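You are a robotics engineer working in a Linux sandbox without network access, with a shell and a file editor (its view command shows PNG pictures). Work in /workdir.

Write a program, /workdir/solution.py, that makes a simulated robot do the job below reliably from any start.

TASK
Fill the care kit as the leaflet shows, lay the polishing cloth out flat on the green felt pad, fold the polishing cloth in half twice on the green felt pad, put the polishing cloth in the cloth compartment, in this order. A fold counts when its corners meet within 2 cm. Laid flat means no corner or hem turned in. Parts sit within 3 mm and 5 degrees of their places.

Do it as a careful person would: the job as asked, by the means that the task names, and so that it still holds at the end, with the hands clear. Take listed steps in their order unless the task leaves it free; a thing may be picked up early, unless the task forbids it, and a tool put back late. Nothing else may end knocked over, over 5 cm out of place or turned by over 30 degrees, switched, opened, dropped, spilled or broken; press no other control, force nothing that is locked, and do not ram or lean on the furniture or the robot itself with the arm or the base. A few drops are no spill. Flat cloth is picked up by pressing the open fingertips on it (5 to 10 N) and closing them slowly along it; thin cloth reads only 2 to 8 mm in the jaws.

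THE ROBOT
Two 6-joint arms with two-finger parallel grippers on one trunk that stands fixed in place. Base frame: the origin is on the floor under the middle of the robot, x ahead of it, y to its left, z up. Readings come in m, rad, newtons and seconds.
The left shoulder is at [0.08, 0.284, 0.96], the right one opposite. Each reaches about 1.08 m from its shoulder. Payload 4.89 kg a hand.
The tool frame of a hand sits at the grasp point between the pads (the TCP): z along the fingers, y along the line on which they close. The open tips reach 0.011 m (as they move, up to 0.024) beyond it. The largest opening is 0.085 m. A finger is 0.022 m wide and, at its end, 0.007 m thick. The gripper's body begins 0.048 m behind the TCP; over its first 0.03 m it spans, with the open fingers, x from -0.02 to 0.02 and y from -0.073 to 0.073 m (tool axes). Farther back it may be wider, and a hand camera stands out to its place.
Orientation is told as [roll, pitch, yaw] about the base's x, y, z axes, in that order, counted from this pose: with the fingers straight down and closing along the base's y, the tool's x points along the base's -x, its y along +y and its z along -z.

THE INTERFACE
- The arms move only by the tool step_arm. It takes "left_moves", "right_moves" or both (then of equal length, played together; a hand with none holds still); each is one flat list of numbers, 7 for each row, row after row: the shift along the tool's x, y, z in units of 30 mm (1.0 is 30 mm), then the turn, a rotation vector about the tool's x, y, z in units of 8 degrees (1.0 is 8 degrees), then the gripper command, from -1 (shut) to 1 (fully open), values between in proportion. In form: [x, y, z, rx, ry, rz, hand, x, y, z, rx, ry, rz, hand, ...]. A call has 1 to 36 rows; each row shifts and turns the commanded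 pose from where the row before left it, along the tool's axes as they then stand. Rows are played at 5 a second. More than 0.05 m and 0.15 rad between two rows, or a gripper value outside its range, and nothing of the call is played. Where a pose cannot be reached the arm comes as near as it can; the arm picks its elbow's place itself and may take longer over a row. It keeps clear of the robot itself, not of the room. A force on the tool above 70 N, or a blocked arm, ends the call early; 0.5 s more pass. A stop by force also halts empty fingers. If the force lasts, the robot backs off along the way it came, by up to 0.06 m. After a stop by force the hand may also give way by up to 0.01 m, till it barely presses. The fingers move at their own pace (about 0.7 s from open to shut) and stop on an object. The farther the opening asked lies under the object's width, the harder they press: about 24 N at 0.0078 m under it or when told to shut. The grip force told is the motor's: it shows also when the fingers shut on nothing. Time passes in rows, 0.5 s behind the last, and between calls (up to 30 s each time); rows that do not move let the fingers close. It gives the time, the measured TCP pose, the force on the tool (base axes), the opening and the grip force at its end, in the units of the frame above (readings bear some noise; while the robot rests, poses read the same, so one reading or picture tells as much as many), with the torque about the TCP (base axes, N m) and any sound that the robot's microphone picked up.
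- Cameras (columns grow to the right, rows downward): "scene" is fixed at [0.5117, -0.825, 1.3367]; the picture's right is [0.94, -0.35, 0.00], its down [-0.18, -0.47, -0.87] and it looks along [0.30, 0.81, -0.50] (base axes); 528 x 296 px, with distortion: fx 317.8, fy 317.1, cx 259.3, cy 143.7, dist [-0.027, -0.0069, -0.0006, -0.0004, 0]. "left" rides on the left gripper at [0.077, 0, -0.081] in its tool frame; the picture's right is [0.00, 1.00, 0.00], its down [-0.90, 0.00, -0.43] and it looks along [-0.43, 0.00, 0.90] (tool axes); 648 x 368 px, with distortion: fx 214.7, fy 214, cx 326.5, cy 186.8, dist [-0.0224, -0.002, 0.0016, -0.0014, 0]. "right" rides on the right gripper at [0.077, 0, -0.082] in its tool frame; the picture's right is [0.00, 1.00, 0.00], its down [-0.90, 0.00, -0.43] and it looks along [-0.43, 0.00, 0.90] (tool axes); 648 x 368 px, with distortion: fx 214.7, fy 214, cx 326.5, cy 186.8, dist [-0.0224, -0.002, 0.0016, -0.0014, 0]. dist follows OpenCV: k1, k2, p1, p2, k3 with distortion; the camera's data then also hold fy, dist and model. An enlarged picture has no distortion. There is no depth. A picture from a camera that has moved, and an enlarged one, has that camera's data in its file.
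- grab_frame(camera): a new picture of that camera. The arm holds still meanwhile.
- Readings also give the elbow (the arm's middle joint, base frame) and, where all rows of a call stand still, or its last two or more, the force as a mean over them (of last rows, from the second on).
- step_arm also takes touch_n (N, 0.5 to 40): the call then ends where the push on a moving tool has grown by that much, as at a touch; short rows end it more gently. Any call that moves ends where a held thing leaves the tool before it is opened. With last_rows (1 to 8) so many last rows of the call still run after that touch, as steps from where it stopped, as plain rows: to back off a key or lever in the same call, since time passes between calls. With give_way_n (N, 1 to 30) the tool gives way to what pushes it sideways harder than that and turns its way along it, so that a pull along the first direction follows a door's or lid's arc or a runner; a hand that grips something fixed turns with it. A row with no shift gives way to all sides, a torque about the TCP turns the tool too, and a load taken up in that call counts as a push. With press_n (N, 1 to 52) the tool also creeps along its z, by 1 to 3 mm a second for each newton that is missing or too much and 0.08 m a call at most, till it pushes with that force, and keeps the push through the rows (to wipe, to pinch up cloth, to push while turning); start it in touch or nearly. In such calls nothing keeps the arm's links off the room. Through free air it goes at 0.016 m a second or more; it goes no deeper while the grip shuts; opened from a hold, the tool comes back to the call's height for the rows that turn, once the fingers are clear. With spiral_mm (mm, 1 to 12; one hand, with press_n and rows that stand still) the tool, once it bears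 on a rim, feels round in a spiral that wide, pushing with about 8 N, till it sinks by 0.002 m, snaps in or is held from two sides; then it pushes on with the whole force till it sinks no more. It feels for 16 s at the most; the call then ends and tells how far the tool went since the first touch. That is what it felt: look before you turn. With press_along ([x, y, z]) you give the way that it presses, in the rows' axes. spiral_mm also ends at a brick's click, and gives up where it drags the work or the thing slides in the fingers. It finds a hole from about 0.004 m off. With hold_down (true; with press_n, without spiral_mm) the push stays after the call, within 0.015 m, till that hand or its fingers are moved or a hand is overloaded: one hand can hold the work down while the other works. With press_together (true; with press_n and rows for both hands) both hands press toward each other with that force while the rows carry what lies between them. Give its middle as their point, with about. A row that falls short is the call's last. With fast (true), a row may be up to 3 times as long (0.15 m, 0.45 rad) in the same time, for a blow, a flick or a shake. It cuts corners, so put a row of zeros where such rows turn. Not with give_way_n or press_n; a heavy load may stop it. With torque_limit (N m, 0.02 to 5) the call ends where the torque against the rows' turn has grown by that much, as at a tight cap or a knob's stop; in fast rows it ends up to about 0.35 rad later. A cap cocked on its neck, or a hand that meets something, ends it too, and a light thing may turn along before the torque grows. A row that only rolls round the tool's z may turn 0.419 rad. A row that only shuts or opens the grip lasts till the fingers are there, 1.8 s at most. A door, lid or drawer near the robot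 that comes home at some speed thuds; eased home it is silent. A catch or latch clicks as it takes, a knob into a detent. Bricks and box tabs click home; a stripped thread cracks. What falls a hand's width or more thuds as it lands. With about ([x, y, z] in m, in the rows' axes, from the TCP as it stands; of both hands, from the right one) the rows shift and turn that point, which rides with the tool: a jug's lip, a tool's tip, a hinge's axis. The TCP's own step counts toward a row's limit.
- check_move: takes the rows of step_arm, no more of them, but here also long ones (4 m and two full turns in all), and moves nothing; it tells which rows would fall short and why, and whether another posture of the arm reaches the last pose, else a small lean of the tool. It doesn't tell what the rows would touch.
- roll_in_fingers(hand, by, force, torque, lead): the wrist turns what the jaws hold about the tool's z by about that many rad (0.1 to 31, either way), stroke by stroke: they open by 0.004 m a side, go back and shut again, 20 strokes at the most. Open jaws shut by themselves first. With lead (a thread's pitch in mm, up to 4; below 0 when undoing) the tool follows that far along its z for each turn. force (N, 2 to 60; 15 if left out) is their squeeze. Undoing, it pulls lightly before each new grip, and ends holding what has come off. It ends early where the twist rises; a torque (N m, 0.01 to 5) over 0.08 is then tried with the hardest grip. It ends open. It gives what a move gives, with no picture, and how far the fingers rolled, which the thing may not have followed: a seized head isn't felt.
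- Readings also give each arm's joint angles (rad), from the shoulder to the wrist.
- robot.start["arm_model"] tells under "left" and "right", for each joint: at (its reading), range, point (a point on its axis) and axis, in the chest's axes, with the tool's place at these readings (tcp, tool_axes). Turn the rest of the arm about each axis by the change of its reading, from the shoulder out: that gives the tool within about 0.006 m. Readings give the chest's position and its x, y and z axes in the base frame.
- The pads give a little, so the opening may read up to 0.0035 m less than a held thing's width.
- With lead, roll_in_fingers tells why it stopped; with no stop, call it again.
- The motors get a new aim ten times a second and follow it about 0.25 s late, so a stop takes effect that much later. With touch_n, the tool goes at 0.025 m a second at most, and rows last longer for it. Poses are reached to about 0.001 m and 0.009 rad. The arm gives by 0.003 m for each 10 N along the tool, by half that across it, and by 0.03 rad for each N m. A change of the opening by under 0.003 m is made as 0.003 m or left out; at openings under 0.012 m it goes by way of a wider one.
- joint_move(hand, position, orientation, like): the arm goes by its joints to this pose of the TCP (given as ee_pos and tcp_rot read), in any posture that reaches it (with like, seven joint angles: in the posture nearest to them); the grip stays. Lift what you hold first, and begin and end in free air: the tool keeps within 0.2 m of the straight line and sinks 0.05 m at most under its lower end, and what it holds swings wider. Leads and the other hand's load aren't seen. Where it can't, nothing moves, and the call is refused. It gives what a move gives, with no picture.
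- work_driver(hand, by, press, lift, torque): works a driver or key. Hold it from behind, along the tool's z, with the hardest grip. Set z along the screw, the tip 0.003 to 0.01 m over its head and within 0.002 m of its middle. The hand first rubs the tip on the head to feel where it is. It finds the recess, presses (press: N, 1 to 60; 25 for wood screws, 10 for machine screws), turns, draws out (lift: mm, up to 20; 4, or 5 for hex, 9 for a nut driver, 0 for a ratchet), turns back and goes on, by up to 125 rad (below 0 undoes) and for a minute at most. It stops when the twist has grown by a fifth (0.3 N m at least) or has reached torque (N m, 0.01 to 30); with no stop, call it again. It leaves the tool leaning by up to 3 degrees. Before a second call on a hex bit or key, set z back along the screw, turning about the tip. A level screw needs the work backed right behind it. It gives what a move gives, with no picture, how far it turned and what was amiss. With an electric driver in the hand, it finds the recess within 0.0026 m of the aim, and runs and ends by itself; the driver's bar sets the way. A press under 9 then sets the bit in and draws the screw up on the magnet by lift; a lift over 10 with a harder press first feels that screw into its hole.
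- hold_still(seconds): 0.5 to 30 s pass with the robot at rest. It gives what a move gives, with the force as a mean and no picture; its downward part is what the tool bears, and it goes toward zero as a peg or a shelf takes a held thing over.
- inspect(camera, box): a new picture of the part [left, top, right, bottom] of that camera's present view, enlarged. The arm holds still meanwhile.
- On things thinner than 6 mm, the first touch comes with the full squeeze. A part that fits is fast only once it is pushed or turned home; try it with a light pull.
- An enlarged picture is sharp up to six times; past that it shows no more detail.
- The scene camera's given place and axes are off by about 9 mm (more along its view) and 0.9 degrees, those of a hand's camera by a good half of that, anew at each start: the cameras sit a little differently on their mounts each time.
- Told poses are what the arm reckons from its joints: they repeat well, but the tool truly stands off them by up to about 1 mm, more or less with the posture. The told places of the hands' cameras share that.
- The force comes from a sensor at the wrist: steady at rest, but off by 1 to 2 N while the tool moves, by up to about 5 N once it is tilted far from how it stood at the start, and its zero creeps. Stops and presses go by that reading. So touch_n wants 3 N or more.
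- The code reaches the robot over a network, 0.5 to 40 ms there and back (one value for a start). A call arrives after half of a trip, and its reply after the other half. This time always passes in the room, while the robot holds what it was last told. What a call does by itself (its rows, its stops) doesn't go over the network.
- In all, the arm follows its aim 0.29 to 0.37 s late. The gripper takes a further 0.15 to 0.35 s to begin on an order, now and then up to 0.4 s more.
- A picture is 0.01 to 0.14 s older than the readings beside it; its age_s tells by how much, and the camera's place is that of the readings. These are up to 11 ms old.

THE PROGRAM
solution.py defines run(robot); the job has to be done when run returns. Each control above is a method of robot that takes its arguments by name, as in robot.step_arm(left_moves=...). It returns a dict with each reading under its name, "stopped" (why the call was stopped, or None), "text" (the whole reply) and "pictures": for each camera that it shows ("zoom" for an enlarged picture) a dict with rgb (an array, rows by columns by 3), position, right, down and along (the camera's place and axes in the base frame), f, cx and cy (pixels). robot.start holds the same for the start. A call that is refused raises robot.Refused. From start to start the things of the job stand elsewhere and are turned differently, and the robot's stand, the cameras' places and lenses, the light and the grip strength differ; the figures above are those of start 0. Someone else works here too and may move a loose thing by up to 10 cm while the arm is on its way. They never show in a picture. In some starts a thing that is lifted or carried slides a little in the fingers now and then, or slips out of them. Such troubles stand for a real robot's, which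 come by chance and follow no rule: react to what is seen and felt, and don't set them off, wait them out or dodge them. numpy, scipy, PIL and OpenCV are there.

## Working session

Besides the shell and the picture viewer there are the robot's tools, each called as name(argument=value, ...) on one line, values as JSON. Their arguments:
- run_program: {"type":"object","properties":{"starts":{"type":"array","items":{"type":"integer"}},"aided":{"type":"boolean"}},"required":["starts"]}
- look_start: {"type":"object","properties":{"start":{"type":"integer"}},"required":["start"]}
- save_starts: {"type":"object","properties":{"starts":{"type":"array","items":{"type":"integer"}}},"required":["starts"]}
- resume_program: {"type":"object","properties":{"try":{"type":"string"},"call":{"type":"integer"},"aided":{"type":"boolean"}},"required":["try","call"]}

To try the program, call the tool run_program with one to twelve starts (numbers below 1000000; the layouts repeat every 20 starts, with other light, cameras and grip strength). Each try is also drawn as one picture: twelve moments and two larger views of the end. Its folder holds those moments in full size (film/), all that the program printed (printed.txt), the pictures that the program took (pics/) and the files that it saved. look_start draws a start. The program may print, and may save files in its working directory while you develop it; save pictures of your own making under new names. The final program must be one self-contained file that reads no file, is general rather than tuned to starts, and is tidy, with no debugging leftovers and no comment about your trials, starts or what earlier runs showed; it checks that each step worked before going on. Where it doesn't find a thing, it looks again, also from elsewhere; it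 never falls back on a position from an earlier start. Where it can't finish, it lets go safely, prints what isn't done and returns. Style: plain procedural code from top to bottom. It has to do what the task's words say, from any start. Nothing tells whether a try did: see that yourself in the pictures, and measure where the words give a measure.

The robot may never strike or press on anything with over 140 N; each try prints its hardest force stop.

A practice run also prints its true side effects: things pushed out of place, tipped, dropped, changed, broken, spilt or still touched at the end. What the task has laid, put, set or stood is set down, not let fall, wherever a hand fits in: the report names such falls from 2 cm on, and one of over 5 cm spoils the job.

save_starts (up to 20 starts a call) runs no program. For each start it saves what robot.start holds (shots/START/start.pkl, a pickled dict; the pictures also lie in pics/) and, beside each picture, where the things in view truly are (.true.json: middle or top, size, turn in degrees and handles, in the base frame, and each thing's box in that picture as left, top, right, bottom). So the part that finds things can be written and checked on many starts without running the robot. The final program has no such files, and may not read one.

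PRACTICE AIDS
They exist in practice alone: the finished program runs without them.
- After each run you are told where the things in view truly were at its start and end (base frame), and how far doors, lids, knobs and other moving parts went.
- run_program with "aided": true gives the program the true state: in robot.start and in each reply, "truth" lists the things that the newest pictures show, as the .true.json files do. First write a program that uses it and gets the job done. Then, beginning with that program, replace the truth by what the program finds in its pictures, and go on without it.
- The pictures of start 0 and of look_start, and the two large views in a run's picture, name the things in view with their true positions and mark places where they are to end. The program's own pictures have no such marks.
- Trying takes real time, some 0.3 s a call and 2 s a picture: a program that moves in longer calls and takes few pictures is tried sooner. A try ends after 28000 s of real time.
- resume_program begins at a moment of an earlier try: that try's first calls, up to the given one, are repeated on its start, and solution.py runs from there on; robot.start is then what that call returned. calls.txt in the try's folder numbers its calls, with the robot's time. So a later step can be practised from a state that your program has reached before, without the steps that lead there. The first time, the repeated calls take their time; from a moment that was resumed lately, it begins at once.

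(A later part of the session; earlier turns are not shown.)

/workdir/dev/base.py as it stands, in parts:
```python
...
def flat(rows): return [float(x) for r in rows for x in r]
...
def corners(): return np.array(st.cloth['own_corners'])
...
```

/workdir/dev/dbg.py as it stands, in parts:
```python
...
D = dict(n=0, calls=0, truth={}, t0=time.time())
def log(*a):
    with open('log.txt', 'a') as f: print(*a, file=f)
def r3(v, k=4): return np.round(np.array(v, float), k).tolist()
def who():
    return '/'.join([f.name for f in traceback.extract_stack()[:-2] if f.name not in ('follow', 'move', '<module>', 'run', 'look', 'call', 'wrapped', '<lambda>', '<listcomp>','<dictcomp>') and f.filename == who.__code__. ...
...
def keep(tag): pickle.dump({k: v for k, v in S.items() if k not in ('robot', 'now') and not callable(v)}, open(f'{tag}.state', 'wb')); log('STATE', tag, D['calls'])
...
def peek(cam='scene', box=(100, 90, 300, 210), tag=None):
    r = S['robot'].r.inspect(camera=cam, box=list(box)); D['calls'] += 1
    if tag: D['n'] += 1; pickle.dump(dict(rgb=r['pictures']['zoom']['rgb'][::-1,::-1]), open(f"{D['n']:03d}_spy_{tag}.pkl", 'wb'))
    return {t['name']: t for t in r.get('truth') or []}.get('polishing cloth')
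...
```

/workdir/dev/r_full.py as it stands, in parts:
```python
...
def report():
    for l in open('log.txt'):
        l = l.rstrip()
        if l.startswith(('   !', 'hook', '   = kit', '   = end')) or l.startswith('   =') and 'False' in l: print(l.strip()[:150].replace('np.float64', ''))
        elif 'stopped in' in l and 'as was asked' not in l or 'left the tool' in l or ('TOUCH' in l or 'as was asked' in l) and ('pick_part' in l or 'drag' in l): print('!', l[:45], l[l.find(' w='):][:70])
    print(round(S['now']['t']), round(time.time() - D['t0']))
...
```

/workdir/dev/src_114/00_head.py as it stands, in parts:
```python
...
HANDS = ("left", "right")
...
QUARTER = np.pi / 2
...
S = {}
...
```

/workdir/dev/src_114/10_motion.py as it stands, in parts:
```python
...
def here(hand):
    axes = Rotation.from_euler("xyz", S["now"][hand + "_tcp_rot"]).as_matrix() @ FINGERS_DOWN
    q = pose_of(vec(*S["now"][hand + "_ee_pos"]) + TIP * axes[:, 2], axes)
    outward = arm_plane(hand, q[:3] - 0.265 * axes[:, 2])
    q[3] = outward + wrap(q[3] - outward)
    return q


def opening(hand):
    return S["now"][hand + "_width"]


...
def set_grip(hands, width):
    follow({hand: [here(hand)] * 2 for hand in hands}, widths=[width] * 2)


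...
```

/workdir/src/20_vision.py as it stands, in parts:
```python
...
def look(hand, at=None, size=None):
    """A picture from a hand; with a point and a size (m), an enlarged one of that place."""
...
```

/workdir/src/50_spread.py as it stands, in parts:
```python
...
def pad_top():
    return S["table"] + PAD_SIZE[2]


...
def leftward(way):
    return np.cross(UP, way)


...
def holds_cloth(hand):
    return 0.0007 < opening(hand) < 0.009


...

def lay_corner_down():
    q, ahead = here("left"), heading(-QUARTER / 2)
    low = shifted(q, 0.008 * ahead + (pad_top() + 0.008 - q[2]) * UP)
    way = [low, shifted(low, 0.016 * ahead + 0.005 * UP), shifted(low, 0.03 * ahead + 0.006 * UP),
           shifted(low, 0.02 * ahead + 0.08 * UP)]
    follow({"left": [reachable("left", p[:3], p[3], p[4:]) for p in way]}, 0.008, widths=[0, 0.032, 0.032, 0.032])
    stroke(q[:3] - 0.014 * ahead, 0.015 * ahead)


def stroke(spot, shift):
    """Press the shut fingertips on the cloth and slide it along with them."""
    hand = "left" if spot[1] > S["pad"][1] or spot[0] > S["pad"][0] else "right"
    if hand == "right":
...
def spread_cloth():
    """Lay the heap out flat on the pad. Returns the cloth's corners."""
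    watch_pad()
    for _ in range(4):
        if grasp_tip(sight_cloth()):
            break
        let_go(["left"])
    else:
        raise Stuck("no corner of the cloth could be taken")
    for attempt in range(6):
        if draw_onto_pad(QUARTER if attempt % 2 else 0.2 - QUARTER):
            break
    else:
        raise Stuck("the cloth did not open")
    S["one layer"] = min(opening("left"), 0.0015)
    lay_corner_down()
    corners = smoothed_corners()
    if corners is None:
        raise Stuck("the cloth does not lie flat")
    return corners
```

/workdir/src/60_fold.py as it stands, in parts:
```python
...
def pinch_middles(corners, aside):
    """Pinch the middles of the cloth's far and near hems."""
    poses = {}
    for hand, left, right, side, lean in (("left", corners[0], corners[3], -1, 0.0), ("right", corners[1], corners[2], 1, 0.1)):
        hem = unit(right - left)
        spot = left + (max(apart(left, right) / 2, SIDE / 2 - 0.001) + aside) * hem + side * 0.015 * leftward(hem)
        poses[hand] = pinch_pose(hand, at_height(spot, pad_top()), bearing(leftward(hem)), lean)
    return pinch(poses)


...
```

```bash
cd /workdir; cat src/35_survey.py src/40_kit.py
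```

```text
# ---------------------------------------------------------------- getting to know the bench

TOUCH_GAP = 0.0016


class Stuck(Exception):
    """The job cannot go on."""


def view_pose(hand, place, x, y, z, yaw=0.0, lean=0.0):
    return reachable(hand, placed(place, vec(x, y, z)), place[3] + yaw, lean * heading(place[3])[:2])


def look_down(hand, spot, height, size):
    """An enlarged picture of a place from straight above it, with the fingers shut."""
    move(hand, reachable(hand, vec(spot[0] + 0.1 * (0.3 - height), spot[1], S["table"] + height)), step=0.048, width=0)
    return look(hand, spot, size)


def park(hand):
    """Take a hand up and off to its own side."""
    q = here(hand)
    high = max(q[2], S["table"] + 0.2)
    side = S["pad"][1] + (0.36 if hand == "left" else -0.5)
    rest = pose(vec(S["edge"], side, S["table"] + 0.25))
    if not move(hand, reachable(hand, at_height(q, high), q[3]), rest, step=0.048):
        move(hand, rest, step=0.048)


def sight_pad():
    pic = prepared(S["robot"].start["pictures"]["left"], "left", here("left"), opening("left"))
    for y, lean in ((0.2, (0, 0)), (0.3, (0.3, -0.3)), (0.4, (0.3, 0.3))):
        pad = find_pad(pic, 0.75)
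        if pad is not None:
            return pad
        move("left", pose(vec(0.65, y, 1.1), 0, lean), width=0)
        S["grey"].clear()
        pic = look("left")
    raise Stuck("the felt pad was not found")


def feel_table():
    """The table's height, from a touch on the pad."""
    spot = placed(S["pad"], vec(-0.06, 0.05, 0))
    move("left", pose(spot + 0.04 * UP), step=0.048)
    move("left", pose(spot - 0.05 * UP), step=0.005, touch_n=3)
    if not touched():
        raise Stuck("the felt pad is not where it was seen")
    return here("left")[2] - PAD_SIZE[2] - TOUCH_GAP


def sight_tray(near):
    """The tray's place, seen from above a point or else from both sides of it."""
    for aside in (0.0, -0.15, 0.15):
        move("right", view_pose("right", vec(*near[:2], S["table"], 0), -0.15, aside, 0.24, 0, -0.1), step=0.048)
        tray = find_tray([look("right")], near, 0.25)
        if tray is not None:
            return tray
    raise Stuck("the tray was not found")


def bench_middle():
    return S["tray"][:3] + (-0.08, -0.05, 0)


def overview(aside=0.0):
    """Three pictures of the table's front part, from which the loose parts are placed."""
    pics = []
    tray = vec(*S["tray"][:3], 0)
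    for y in sorted((0.08, -0.08, -0.24), key=lambda y: abs(tray[1] + y - here("right")[1])):
        q = view_pose("right", tray, -0.15 + abs(aside), y + aside, 0.22, 3 * aside, -0.2)
        move("right", q, step=0.048, width=0)
        pics.append(look("right"))
    if S["end"] is None:
        start = vec(S["edge"] + 0.12, tray[1] - 0.18, S["table"])
        end = table_ends(pics, start, vec(0, -1, 0), np.linspace(-0.1, 0.1, 21), 90)
        S["end"] = start[1] - (end or 0.4)
    spot_parts(pics, bench_middle(), 0.45)
    return pics


def sight_lying(pics, name):
    """The place of a part that has fallen on its side, or None.

    What looks like it is seen again from right above, where an upright part cannot pass for a lying one.
    """
    pics = without(pics, other_things(name))
    for _ in range(3):
        score, place = match_lying(pics, name, bench_middle(), 0.45)
        if score < 0.22:
            break
        pics = without(pics, [placed(place, lying_edges(name)[0])])
        for _ in range(2):
            move("right", reachable("right", vec(place[0] + 0.077, place[1], S["table"] + 0.14)), step=0.048, width=0)
            pic = without([look("right", place[:3], 0.2)], other_things(name))[0]
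            place, met = fit_lying(pic, name, match_lying([pic], name, place, 0.08)[1])
            if met < 0.55:
                break
            if met > 0.6 and apart(place, pic["eye"]) < 0.025:
                return place
    return None


def calibrate(pics, place, model, reaches):
    """Fit a thing's place and the camera's mount error together, from new first guesses till the edges are met."""
    hand, fits = pics[0]["hand"], []
    for shift in [np.zeros(3)] + [0.014 * heading(k * QUARTER / 2) for k in range(8)]:
        S["mount"][hand] = np.zeros(6)
        fits.append((*fit_edges(pics, place + (*shift, 0), model, reaches, mount_too=True), S["mount"][hand]))
        if fits[-1][1] > 0.75:
            break
    place, _, S["mount"][hand] = max(fits, key=lambda fit: fit[1])
    return place


def survey():
    """Find the pad, the table and the tray, and with them how the hand cameras truly sit."""
    S.update(packed=[], loose={}, tray=None, end=None)
    S["pad"] = sight_pad()
    move("left", view_pose("left", S["pad"], -0.06, 0, 0.24), step=0.048, width=0)
    S["grey"].clear()
    pics = {"left": [look("left")], "right": []}
    again = find_pad(pics["left"][0], S["pad"][2])
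    S["pad"] = S["pad"] if again is None else again
    S["pad"][2] = S["table"] = feel_table()
    move("left", shifted(here("left"), 0.1 * UP), step=0.048)
    S["grip"]["right"] = 0
    S["tray"] = sight_tray(S["pad"][:3] + (0.05, -0.4, 0))
    for left, right in (((-0.04, 0.02, 0.22, 1.4), (-0.03, -0.10, 0.13, 1.4)),
                        ((-0.08, 0.10, 0.12, 0, 0.5), (-0.06, -0.08, 0.24, 0, 0.45)),
                        ((-0.04, 0.00, 0.22, -1.5), (-0.03, -0.13, 0.13, -1.4))):
        follow({"left": [view_pose("left", S["pad"], *left)], "right": [view_pose("right", S["tray"], *right)]}, 0.048)
        for hand in HANDS:
            pics[hand].append(look(hand))
    S["pad"] = calibrate(pics["left"], S["pad"], pad_model, (0.035, 0.016, 0.008, 0.004))
    S["tray"] = calibrate(pics["right"], S["tray"], tray_model, (0.016, 0.008, 0.004, 0.003))
    rim = placed(S["pad"], vec(-PAD_SIZE[0] / 2, 0, 0))
    corrected = [aimed(pic, S["mount"]["left"]) for pic in pics["left"]]
    margin = table_ends(corrected, rim, vec(-1, 0, 0), np.linspace(-0.15, 0.15, 31), 10)
    if margin is None:
        raise Stuck("the table's front edge was not found")
    S["edge"] = rim[0] - margin
    park("left")


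# ---------------------------------------------------------------- filling the kit

CAMERA_BOX = ((0.02, 0.0, -0.14), (0.10, 0.035, -0.09))
WRIST_BOX = ((-0.04, 0.0, -0.25), (0.04, 0.04, -0.10))
HOVER = 0.118
POCKET_DEPTH = TRAY_PLATE - TRAY_FLOOR

# Where a pocket is felt for, in steps along the pads (the way in which a part can slide) and across them.
PROBE_STEP = 0.0015
PROBES = ((0, 0), (1, 0), (-1, 0), (0, 1), (0, -1), (1, 1), (-1, -1), (1, -1), (-1, 1),
          (2, 0), (-2, 0), (0, 2), (0, -2), (3, 0), (-3, 0), (4, 0), (-4, 0))


def tray_rims():
    """Points on the tops of the tray's walls and of its divider."""
    rims = [rectangle_edges((0, 0), np.subtract(TRAY_SIZE[:2], 2 * inset), z, 0.004, 0)[0]
            for inset in (0, TRAY_WALL) for z in (TRAY_SIZE[2], TRAY_SIZE[2] - 0.006)]
    divider = [(x, y, TRAY_SIZE[2]) for x in np.arange(-0.096, 0.097, 0.004) for y in (-0.031, -0.025)]
    return placed(S["tray"], np.concatenate(rims + [divider]))


def obstacles(but=None):
    return np.concatenate([tray_rims()] + packed_shapes(0) + loose_shapes(but, 0))


def clearance(q, width, points, more=()):
    """The least gap between these points and the hand."""
    local = (points[np.linalg.norm(points[:, :2] - q[:2], axis=1) < 0.13] - q[:3]) @ tool_axes(q)
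    local[:, 1] = np.abs(local[:, 1])
    gap = 0.05
    for low, high in (*finger_boxes(width), CAMERA_BOX, *more):
        out = np.maximum(low - local, local - high)
        gap = (np.linalg.norm(np.maximum(out, 0), axis=1) + np.minimum(out.max(1), 0)).min(initial=gap)
    return gap


def grasp_pose(name, place, grasp):
    """The hand's pose on a part that stands at a place. It leans only in the plane of the pads."""
    yaw = place[3] + grasp["turn"]
    height = PARTS[name]["hold"] + 0.011 * abs(np.sin(grasp["lean"])) - tip_shortfall(grasp["width"])
    return pose(place[:3] + grasp["along"] * heading(yaw) + height * UP, yaw, grasp["lean"] * heading(yaw)[:2])


def within_reach(q):
    outward = arm_plane("right", q[:3])
    return abs(q[3] - outward) < 2.9 and all(stretch("right", shifted(q, z * UP)) < LONGEST_STRETCH for z in (0, 0.1))


def plan_grasp(name, goal):
    """The grasp, and the turns of the part at both ends, that leave the fingers the most room."""
    part, place, near = PARTS[name], S["loose"][name], obstacles(but=name)
    if np.size(part["size"]) == 1:
        kinds = [dict(turn=0.0, along=0.0, width=part["width"])]
        starts, ends = np.radians(range(-130, 131, 10)), goal[3] + np.radians(range(-100, 101, 5))
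    else:
        kinds = [dict(turn=0.0, along=a, width=part["size"][1]) for a in (0, -0.012, 0.012, -0.022, 0.022)]
        kinds += [dict(turn=QUARTER, along=0.0, width=part["size"][0])]
        starts, ends = wrap(place[3], np.pi) + np.pi * vec(-1, 0, 1), goal[3] + np.pi * vec(-1, 0)
    options = []
    for kind in kinds:
        for end in ends:
            for lean in np.arange(0, 0.45, 0.03) * np.sign(np.cos(end + kind["turn"] - arm_plane("right", goal[:3]))):
                grasp = dict(kind, lean=lean, end=end - goal[3])
                q = grasp_pose(name, vec(*goal[:3], end), grasp)
                if within_reach(q) and abs(q[3]) < 2:
                    room = clearance(q, kind["width"] + 0.005, near)
                    worth = min(room, 0.004) - 0.0004 * abs(q[3]) - 0.004 * abs(lean) - 0.05 * abs(kind["along"])
                    options.append((worth - 0.003 * (kind["width"] > 0.07), room, grasp))
                    break
    best = None
    for worth, room, grasp in sorted(options, key=lambda option: -option[0])[:8]:
        for start in starts:
            for spare in (0.02, 0.012):
                trial = dict(grasp, start=start, open=min(grasp["width"] + spare, WIDEST))
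                q = grasp_pose(name, vec(*place[:3], start), trial)
                if within_reach(q):
                    gap = clearance(q, trial["open"], near)
                    total = worth + min(gap, 0.008) + 0.1 * spare - 0.0005 * abs(start - goal[3] - grasp["end"])
                    if best is None or total > best[0]:
                        best = (total, dict(trial, room=min(room, gap)))


def start_place(name, grasp):
    place = S["loose"][name]
    is_round = np.size(PARTS[name]["size"]) == 1
    return vec(*place[:3], grasp["start"] + (0 if is_round else wrap(place[3] - grasp["start"], np.pi)))


def rise(hand, z):
    q = here(hand)
    if q[2] < z - 0.005:
        move(hand, shifted(q, (z - q[2]) * UP))


def pick_part(name, goal, insist):
    """Take hold of a part. Returns the grasp, or None if things were not where they had been seen."""
    grasp = plan_grasp(name, goal)
    for _ in range(3):
        if grasp is None:
            return None
        seen = S["loose"][name]
        q = grasp_pose(name, start_place(name, grasp), grasp)
        move("right", shifted(q, (S["table"] + HOVER - q[2]) * UP), step=0.048, width=grasp["open"])
        pic = look("right", seen[:3] + 0.03 * UP, 0.24)
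        if not parts_unmoved(pic) and not insist:
            return None
        S["loose"][name], met = fit_part(without([pic], loose_shapes(but=name))[0], name, S["loose"][name])
        if met < (0.4 if on_tray(seen) else 0.55):
            return None
        q = grasp_pose(name, start_place(name, grasp), grasp)
        if apart(seen, S["loose"][name]) < 0.012 and \
                clearance(q, grasp["open"], obstacles(but=name)) > min(grasp["room"], 0.004) - 0.002:
            break
        grasp = plan_grasp(name, goal)
    else:
        return None
    clear = shifted(q, (height_of(name) - PARTS[name]["hold"] + 0.012) * UP)
    move("right", clear)
    move("right", q, step=0.005, touch_n=5)
    if S["now"]["stopped"]:
        return None
    settle("right", q)
    set_grip(["right"], 0)
    if not holds_part(grasp):
        set_grip(["right"], grasp["open"])
        return None
    return grasp


def held_place(name, grasp):
    """Where the part in the right hand is, going by the hand's pose."""
    q = here("right")
    yaw = q[3] - grasp["turn"]
    return vec(*(q[:3] - grasp_pose(name, vec(0, 0, 0, yaw), grasp)[:3]), yaw)


def holds_part(grasp):
    return abs(opening("right") - grasp["width"] + 0.001) < 0.004


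def seat_pose(name, grasp):
    return grasp_pose(name, pocket_place(name) + (0, 0, 0, grasp["end"]), grasp)


def carry_part(name, grasp, q):
    """Bring the held part over a pose, just so high that it clears what stands on the way even if it slides."""
    part, start, near = PARTS[name], here("right"), obstacles(but=name)
    half = np.max(part["size"]) / 2 + abs(grasp["along"])
    slide = height_of(name) - part["hold"]
    sag = min(slide, 0.022) - 0.005 if holds_part(grasp) else slide
    load = ((-half, 0, -0.03), (half, half, part["hold"] + sag + half * abs(grasp["lean"])))
    unseen = [height_of(other) for other in PARTS if other not in (name, *S["packed"], *S["loose"])]
    lowest = grasp_pose(name, vec(0, 0, S["table"] + sag, 0), grasp)[2]
    for z in lowest + np.arange(max([TRAY_SIZE[2], *unseen]) + 0.007, 0.12, 0.003):
        a, b = shifted(start, max(z - start[2], 0) * UP), shifted(q, (z - q[2]) * UP)
        if min(clearance(a + (b - a) * k, grasp["width"], near, [load]) for k in np.linspace(0.1, 0.9, 25)) > 0.006:
            break
    width = opening("right")
    return all(move("right", p, step=step) and opening("right") > width - 0.003 for p, step in ((a, 0.02), (b, 0.03)))


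def track_tray(pic, hidden=()):
    """Follow the tray, which lies loose, in a picture. False if it is no longer close to its place."""
    masked = without([pic], packed_shapes() + loose_shapes() + list(hidden))
    fits = [fit_edges(masked, S["tray"], tray_model, reaches) for reaches in ((0.003, 0.002), (0.008, 0.004, 0.002))]
    place, met = max(fits, key=lambda fit: fit[1])
    if met > 0.6:
        S["tray"] = place
    return met > 0.6


def lower_onto(q):
    """Go straight down on a pose till the hand or its load touches. Returns how far short of it that is."""
    start = shifted(q, (here("right")[2] - q[2]) * UP)
    move("right", start, step=0.02)
    settle("right", start)
    move("right", shifted(q, -0.003 * UP), step=0.003, touch_n=4)
    return here("right")[2] - q[2]


def seat_part(name, grasp, probes):
    """Lower the held part into its pocket; where it lands on the rim, try again close by."""
    seat = seat_pose(name, grasp)
    for along, across in probes:
        short = lower_onto(shifted(seat, PROBE_STEP * turn(seat[3]) @ vec(along, across, 0)))
        if 0.003 < short < 0.8 * POCKET_DEPTH:
            move("right", shifted(here("right"), -(short + 0.002) * UP), step=0.003, touch_n=9)
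        if not holds_part(grasp) or short > POCKET_DEPTH + 0.005:
            return False
        if here("right")[2] - seat[2] < 0.6 * POCKET_DEPTH:
            return True
        move("right", shifted(here("right"), 0.005 * UP))
    return False


def pack_part(name, insist):
    """Take a part to its pocket. If it slides in the jaws or will not go in, it is set down again where it stood.

    To insist is to feel for the pocket farther afield, and to go on although a neighbour is not recognised.
    """
    grasp, probes = pick_part(name, pocket_place(name), insist), PROBES if insist else PROBES[:9]
    if grasp is None:
        return False
    back = here("right")
    del S["loose"][name]
    if carry_part(name, grasp, seat_pose(name, grasp)):
        in_hand = part_points(name, held_place(name, grasp), 0.006)
        if track_tray(look("right", pocket_place(name)[:3], 0.26), [in_hand]) and seat_part(name, grasp, probes):
            S["packed"].append(name)
    if name not in S["packed"] and opening("right") > 0.005:
        if apart(here("right"), back) < 0.005 or carry_part(name, grasp, back):
            lower_onto(back)
    set_grip(["right"], grasp["width"] + 0.005)
    return name in S["packed"]


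def standing_place():
    """Where a fallen part is stood up: on the pad, so near the table's edge that a level hand has room."""
    return vec(S["edge"] + 0.06, S["pad"][1] - 0.11, pad_top(), 0)


def lying_grasp(name, place, width):
    """The hand's pose on a lying part, slanted toward the part's foot, and the pose in which the part stands."""
    part, near = PARTS[name], obstacles(but=name)
    waist = place[:3] + (part["waist"] - height_of(name) / 2) * heading(place[3]) + part["size"] / 2 * UP
    outward = arm_plane("right", waist)
    yaw = outward + np.clip(wrap(place[3] - outward), -2.85, 2.85)
    options = []
    for slant in np.arange(-0.1, 0.55, 0.05):
        deepest = (part["size"] / 2 - 0.002 - 0.011 * abs(np.sin(slant))) / np.cos(slant)
        past_axis = min(0.008 + tip_shortfall(part["size"]), deepest)
        q = advanced(pose(waist, yaw, -slant * heading(yaw)[:2]), past_axis)
        upright = advanced(pose(standing_place()[:3] + part["waist"] * UP, 0, (QUARTER - slant, 0)), past_axis)
        if within_reach(q):
            options.append((min(clearance(q, width, near, [WRIST_BOX]), 0.004) + 0.004 * slant, q, upright))
    return max(options, key=lambda option: option[0])[1:] if options else None


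def stand_up(name, place):
    """Take a part that lies on its side and set it upright. Returns whether that was done."""
    size, high = PARTS[name]["size"], S["table"] + 0.14
    poses = lying_grasp(name, place, size + 0.016)
    if poses is None:
        return False
    q, upright = poses
    move("right", at_level(advanced(q, -0.06), high - 0.02), advanced(q, -0.06), width=size + 0.016)
    move("right", q, step=0.005, touch_n=5)
    if here("right")[2] < q[2] + 0.004:
        set_grip(["right"], 0)
    held = abs(opening("right") - size) < 0.005 and \
        move("right", at_level(q, high), pose(at_height(upright, high)), shifted(upright, 0.035 * UP), step=0.03)
    if held:
        lower_onto(upright)
    set_grip(["right"], size + 0.016)
    clear = advanced(here("right"), -0.05)
    move("right", clear, at_level(clear, high), pose(at_height(clear, high)))
    return held


def view_tray(y):
    """A picture from above a point on the tray's middle line, with the tray's place brought up to date."""
    for _ in range(2):
        pic = look_down("right", placed(S["tray"], vec(0, y, TRAY_PLATE)), 0.19, 0.34)
        if track_tray(pic):
            break
        S["tray"] = sight_tray(S["tray"][:3])
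    return pic


def in_pocket(pic, name):
    place = pocket_place(name)
    hiding = [part_points(other, pocket_place(other), 0.002) for other in S["packed"]
              if other != name and height_of(other) > height_of(name) - 0.005]
    return match_part(without([pic], hiding), name, place, 0.008, 0.001, place[2])[0] > 0.16


def sight_on_tray(name):
    """The place of a part that has come down upright on the tray, or None."""
    best = (LEAST_MATCH[PARTS[name]["tone"]], None)
    for y in (-0.06, 0.06):
        pics, foot = without([view_tray(y)], packed_shapes()), S["table"] + TRAY_PLATE
        for _ in range(2):
            score, place = match_part(pics, name, S["tray"], 0.17, foot=foot)
            foot = tray_height(name, place)
        if score > best[0] and np.abs((place - S["tray"])[:3] @ turn(S["tray"][3]) / TRAY_SIZE)[:2].max() < 0.5:
            best = (score, vec(*place[:2], foot, place[3]))
    return best[1]


def empty_pockets():
    """The parts that are not in their pockets, seen from up to three sides."""
    missing = list(PARTS)
    for y in (-0.1, -0.05, -0.15):
        if missing:
            pic = view_tray(y)
            missing = [name for name in missing if not in_pocket(pic, name)]
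    return missing


def search_for(name, aside):
    """Look over the bench anew for a part that may have been moved or may have fallen."""
    S["tray"] = sight_tray(S["tray"][:3])
    pics = overview(aside)
    fallen = sight_lying(pics, name) if "waist" in PARTS[name] else None
    if fallen is not None and stand_up(name, fallen):
        S["loose"][name] = standing_place()
    elif name not in S["loose"]:
        place = sight_on_tray(name)
        if place is not None:
            S["loose"][name] = place


def find_and_pack(name):
    for attempt, aside in enumerate((0, 0, 0.06, -0.06, 0, 0)):
        if attempt or name not in S["loose"]:
            search_for(name, aside)
        done = name in S["loose"] and pack_part(name, attempt > 1)
        rise("right", S["table"] + HOVER)
        if done:
            return
    raise Stuck(f"the {name} could not be packed")


def fill_kit():
    for aside in (0, 0.06, -0.06):
        overview(aside)
        if len(S["loose"]) == len(PARTS):
            break
    missing = list(PARTS)
    for _ in range(2):
        for name in missing:
            find_and_pack(name)
        missing = empty_pockets()
        if not missing:
            return
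        S["packed"] = [name for name in PARTS if name not in missing]
    raise Stuck(f"the {missing[0]} does not stay in its pocket")
```

```bash
cd /workdir; cat dev/x22.tpl; for d in runs/115_* runs/116_*; do echo $d; cat $d/printed.txt | cut -c1-200 | head -20; done; python3 dev/pt.py 117 122; cat dev/pt.py
```

```text
P = dict(); P.update(PARAMS); globals().update(P)

def _held(name, grasp):
    t = seen(name)
    if t:
        e = (vec(*t['centre']) - held_place(name, grasp)[:3] - height_of(name) / 2 * UP) * 1000
        log('   held', name, r3(e, 1), t.get('yaw'))
        if np.abs(e).max() > 3: log('   ! held', name, r3(e, 1))
_seat = seat_part
def seat_part(name, grasp, probes):
    _held(name, grasp); D['probes'] = 0; ok = _seat(name, grasp, probes)
    D.setdefault('pr', []).append(D['probes'])
    if not ok: log('   ! seat failed', name)
    return ok
hook('lower_onto', lambda o, *a: D.update(probes=D.get('probes', 0) + 1))
hook('sight_tray', lambda o, *a: S['packed'] and log('   ! sight_tray', r3(o)))
def _kit(o):
    keep('kit'); T = D['truth']; tr = T['care kit tray']; place = vec(*tr['centre'][:2], 0.74, np.radians(tr['yaw'] + 90))
    e = {n: np.linalg.norm(vec(*T[n]['centre']) - placed(place, vec(*POCKETS[n], TRAY_FLOOR + height_of(n) / 2))) for n in PARTS}
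    log('   = kit', round(S['now']['t']), 'probes', ''.join(map(str, D.get('pr', []))), 'worst', round(max(e.values()) * 1000))
hook('fill_kit', _kit)
hook('draw_onto_pad', lambda o, *a: D.update(draws=D.get('draws', 0) + 1))
hook('stroke', lambda o, *a: D.update(strokes=D.get('strokes', 0) + 1))
def _flat(o):
    if seen('polishing cloth'): order()
    keep('flat'); log('   = flat', o is not None, 'draws', D.get('draws'), 'strokes', D.get('strokes'), cl() and (cl()[1:], gaps(seen('polishing cloth'))))
hook('smoothed_corners', _flat)
hook('pinch', lambda o, p: log('   = pinch', o, [opening(h) for h in p]))
hook('grasp_hem', lambda o, *a: log('   = hem', o, [opening(h) for h in HANDS]))
hook('grasp_crease', lambda o, *a: log('   = crease', o, opening('right')))
def _neat(o, points, along, length, width):
    sides = (np.ptp(points @ along), np.ptp(points @ leftward(along))); tag = 'strip' if length > 0.2 else 'packet'
    keep(tag); log('   =', tag, o, r3(sides, 3), round(area(points) / np.prod(sides), 3), seen('polishing cloth') and (seen('polishing cloth')['top_z'], short()))
hook('is_neat', _neat)
hook('overhang_at', lambda o, *a: log('   = slid', round(o, 3), S['robot'].r.start.get('truth') and short(peek(box=(60, 70, 330, 230)))))
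hook('lies_in_compartment', lambda o: log('   = end', o, seen('polishing cloth') and short()))
hook('nose_ahead', lambda o, *a: log('   = nose', round(o, 4)))
def report():
    for l in open('log.txt'):
        l = l.rstrip()
        if l.startswith(('   !', '   =', 'hook')): print(l.strip()[:150].replace('np.float64', ''))
        elif 'stopped in' in l and 'as was asked' not in l or 'left the tool' in l or ('TOUCH' in l or 'as was asked' in l) and ('pick_part' in l or 'drag' in l): print('!', l[:45], l[l.find(' w='):][:70])
    print(round(S['now']['t']), round(time.time() - D['t0']))

def run(robot):
    resume(robot, STATE); S['robot'].r.start.setdefault('truth', [1])
    g = dict(globals()); done = []
    globals()['pinch_middles'] = lambda *a: True
    try:
        stow_cloth(*fold_cloth(None))
    except Stuck as e: print(e)
    finally: report()
runs/115_start339
= strip True [0.27, 0.151] 0.972 (0.758, [[1, 12, 0], [-3, 9, 5], [-286, -10, -24], 'max', 12])
= hem True [0.0023, 0.002]
= packet True [0.154, 0.152] 0.948 (0.762, [[0, 9, 0], [6, 9, -16], [0, -1, 10], 'max', 21])
= nose 0.0
= nose 0.0255
= slid 0.02 [[2, 8, 1], [27, -9, -15], [-14, 6, 9], 'max', 35]
= crease True 0.0047
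= end True [[9, 12, -3], [-42, -14, 0], [36, 7, -2], 'max', 64]
475 974
runs/116_start322
the cloth does not lie within its compartment
= strip True [0.271, 0.152] 0.953 (0.762, [[-3, 18, 5], [-5, 8, 3], [-288, -4, -24], 'max', 19])
= hem True [0.0022, 0.0022]
= packet True [0.163, 0.154] 0.921 (0.763, [[-1, 14, 1], [5, 10, -1], [19, 1, 0], 'max', 25])
= nose 0.0
= nose 0.0361
= slid 0.02 [[-2, 13, 1], [30, -6, -4], [2, 6, 2], 'max', 31]
= crease True 0.004
= end False [[12, 16, -3], [-43, -17, -8], [6, 8, 2], 'max', 47]
494 550
hand off cen len inside lean Fz Fy w
l 3 0.1 290 12.5 0.09 6.9 -1.7 1.9 117:352
l 4 0.6 290 14.4 0.09 8.4 -1.7 2.0 117:344
l 4 -3.6 293 14.6 0.09 8.1 -2.8 2.2 122:358
l 5 1.1 290 13.9 0.03 8.5 -2.3 2.0 117:343
l 5 2.5 291 14.5 0.03 8.2 0.8 2.1 117:346
l 5 1.7 290 12.6 0.21 7.6 -0.1 7.2 117:348
l 5 2.7 290 12.7 -0.0 6.9 -0.7 2.0 122:351
l 5 -3.3 288 10.4 0.09 7.6 1.6 7.7 122:356
l 5 1.8 290 11.4 0.24 6.4 -0.2 5.1 122:359
l 8 4.8 290 10.3 0.18 7.8 2.0 2.1 122:360
l 9 -0.9 287 7.5 0.21 7.8 0.7 6.1 117:342
l 9 -1.9 290 11.4 0.18 8.5 0.2 1.7 122:361
l 9 2.9 288 10.4 0.24 8.0 0.6 2.0 122:362
l 10 1.5 290 12.4 0.03 8.5 0.2 4.3 117:347
l 10 1.5 290 13.7 0.09 7.4 -0.8 2.0 117:353
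l 10 3.2 286 8.3 0.12 7.6 1.0 2.0 122:354
l 11 -2.1 290 11.8 0.08 8.1 -0.5 6.4 122:357
l 12 2.4 292 11.5 0.09 7.8 1.0 2.0 117:345
l 14 1.5 290 12.1 0.15 7.8 -1.6 1.9 117:349
l 34 19.0 290 29.3 -0.0 8.9 2.3 4.1 122:350
l 38 2.6 290 11.7 0.09 7.7 1.7 1.9 122:352
l mean [ 7.5300e+00  8.7000e-01  2.8974e+02  1.1920e+01  1.2000e-01  7.7800e+00
 -2.3000e-01  3.3000e+00] sd [3.1  2.22 1.55 1.91 0.07 0.56 1.3  2.03] corr [ 1.    0.19 -0.18 -0.41  0.17  0.23  0.29 -0.08]
r mean [ 2.0000e+00 -3.6000e-01  2.9435e+02  1.9530e+01  1.0000e-01  8.7200e+00
  3.3000e-01  3.5700e+00] sd [3.71 1.03 1.49 0.98 0.   0.7  1.49 2.06] corr [ 1.   -0.49 -0.58 -0.4   0.   -0.26  0.56 -0.07]
import sys,glob,re,numpy as np
rows=[]
for g in sys.argv[1:]:
  for d in sorted(glob.glob(f'runs/{g}_start*')):
    try: L=open(d+'/log.txt').read().split('\n')
    except Exception: continue
    k=[i for i,l in enumerate(L) if l.startswith('   = pinch True')]; s=[l for l in L if l.startswith('   = strip')]
    if not k or not s: continue
    k=k[0]; m=re.search(r"\[\[(.*)'max'",s[0])
    if not m: continue
    v=[int(x) for x in re.findall(r'-?\d+',m.group(1))]
    c=np.array(eval(re.search(r'\[\[.*\]\]',[l for l in L[:k] if l.startswith('   cloth (')][-1]).group(0)))
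    mid=c.mean(0); o=[int(np.argmax((c-mid)[:,:2]@[np.cos((j+.5)*np.pi/2),np.sin((j+.5)*np.pi/2)])) for j in range(4)]; c=c[o]
    P=[l for l in L[:k] if '/pinch ' in l][-8:]
    for h,(a,b),off,sg in (('l',(0,3),v[1],-1),('r',(1,2),v[4],1)):
        Q=[l for l in P if f'pinch {h} ' in l]
        q=np.array(eval(re.search(r'q=(\[.*?\])',Q[1]).group(1))); F=eval(re.search(r'F=(\[.*?\])',Q[2]).group(1)); w=float(re.search(r'w=([\d.]+)',Q[2]).group(1))
        hem=(c[b]-c[a])[:2]; ln=np.linalg.norm(hem); hem/=ln; inw=np.array([-hem[1],hem[0]])*sg
        rows.append((h,off,round((q[:2]-c[a][:2])@hem*1000-ln*500,1),round(ln*1000),round((q[:2]-c[a][:2])@inw*1000,1),round(q[4],2),F[2],F[1],round(w*1000,1),d[5:].replace('_start',':')))
print('hand off cen len inside lean Fz Fy w')
for h in 'lr':
    R=sorted([r for r in rows if r[0]==h],key=lambda r:r[1]); A=np.array([r[1:9] for r in R],float)
    if h=='l': [print(*r) for r in R]
    ok=np.abs(A[:,0])<25
    print(h,'mean',A[ok].mean(0).round(2),'sd',A[ok].std(0).round(2),'corr',np.corrcoef(A[ok].T)[0].round(2))
```

```bash
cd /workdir
python3 - <<'E'
import re
p='src/50_spread.py'; s=open(p).read()
s=s.replace('''def lay_corner_down():
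    q, ahead''','''def lay_corner_down():
    """Set the held corner down and stroke it flat. False if it clung to the fingers, which then hold it again."""
    S["one layer"] = min(opening("left"), 0.0015)
    q, ahead''')
s=s.replace('''widths=[0, 0.032, 0.032, 0.032])
    stroke(q[:3] - 0.014 * ahead, 0.015 * ahead)
''','''widths=[0, 0.032, 0.032, 0.032])
    set_grip(["left"], 0)
    if holds_cloth("left"):
        return False
    stroke(q[:3] - 0.014 * ahead, 0.015 * ahead)
    return True
''')
s=s.replace('''else 0.2 - QUARTER):
            break''','''else 0.2 - QUARTER) and lay_corner_down():
            break''')
s=s.replace('''    S["one layer"] = min(opening("left"), 0.0015)
    lay_corner_down()
''','')
open(p,'w').write(s)
p='src/60_fold.py'; s=open(p).read()
s=s.replace('''    for hand, left, right, side, lean in (("left", corners[0], corners[3], -1, 0.0), ("right", corners[1], corners[2], 1, 0.1)):''','''    for hand, left, right, inward, lean in (("left", corners[0], corners[3], -0.022, 0.0),
                                            ("right", corners[1], corners[2], 0.015, 0.1)):''')
s=s.replace("side * 0.015 * leftward(hem)","inward * leftward(hem)")
open(p,'w').write(s)
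E
grep -n "0.003 + span\|span" src/60_fold.py | head -20
cat > dev/r_f1.py <<'E'
fill_kit = lambda: keep('kit')
_follow = follow
def follow(ways, step=0.04, widths=None, **o):
    ok = _follow(ways, step, widths, **o); w = who()
    if len(ways) == 2 and (w.endswith('fold_once') or w.endswith('fold_once/carry') or 'carry' in ''.join(f.name for f in traceback.extract_stack()) or (w.endswith('pinch_middles') or w.endswith('pinch')) and widths is None):
        t = peek(box=(120, 60, 330, 200), tag='f1')
        if t:
            c = np.array(t['own_corners'])[S['order']]; L, R = here('left')[:3], here('right')[:3]
            d = lambda a, b: int(round(np.linalg.norm(a - b) * 1000))
            log('   ! f1', 'z', int((L[2] - pad_top()) * 1000), 'L', d(c[0], L), d(c[3], L), r3((c[0] - c[3]) * 1000, 0), 'R', d(c[1], R), d(c[2], R), r3((c[1] - c[2]) * 1000, 0), [opening(h) for h in HANDS])
        if here('left')[2] - pad_top() < 0.03 and not D.get('f1pics'):
            D['f1pics'] = 1; look('left'); look('right')
    return ok
E
cat dev/r_full.py >> dev/r_f1.py
sed -i "s/^hook('fill_kit', _kit)//; s/if l.startswith(('   !', 'hook', '   = kit', '   = end'))/if l.startswith(('   !', 'hook', '   = kit', '   = strip', '   = packet', '   = slid', '   = end'))/" dev/r_f1.py
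grep -n "def look" -A22 src/20_vision.py; ./mk.sh r_f1
```

```text
72:    span, skew = apart(start["left"], start["right"]), bearing(start["left"] - start["right"])
76:        follow({hand: [reachable(hand, middle + side * span * heading(angle), start[hand][3] + angle - skew,
84:    last = vec(S["edge"] - 0.003 + span / 2, last[1], pad_top() + 0.012)
144:def look(hand, at=None, size=None):
145-    """A picture from a hand; with a point and a size (m), an enlarged one of that place."""
146-    if at is None:
147-        pic = S["robot"].grab_frame(camera=hand)["pictures"][hand]
148-    else:
149-        q = here(hand)
150-        axes = tool_axes(q)
151-        eye, view, lens, (rows, columns, _) = S["camera"][hand]
152-        camera = dict(lens, position=q[:3] + axes @ eye)
153-        camera.update(zip(("right", "down", "along"), (axes @ view).T))
154-        camera = aimed(camera, S["mount"][hand])
155-        rim = project(camera, at + size / 2 * np.array([heading(a) for a in np.arange(8) * np.pi / 4]))
156-        low = np.clip(rim.min(0), 0, (columns - 60, rows - 40))
157-        high = np.clip(rim.max(0), low + (60, 40), (columns, rows))
158-        pic = S["robot"].inspect(camera=hand, box=[int(v) for v in (*low, *high)])["pictures"]["zoom"]
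159-    return prepared(pic, hand, here(hand), opening(hand))
160-
161-
162-def plan_view(pics, tone, centre, half, heights, cell, unseen=0.0, strict=False):
163-    """Map of where a colour stands at these heights; if strict, in every picture that sees the place."""
164-    least, total, count = 1.0, 0.0, 0
165-    for pic in pics:
166-        image = np.dstack([likeness(pic, tone) * pic["free"], pic["free"]])
```

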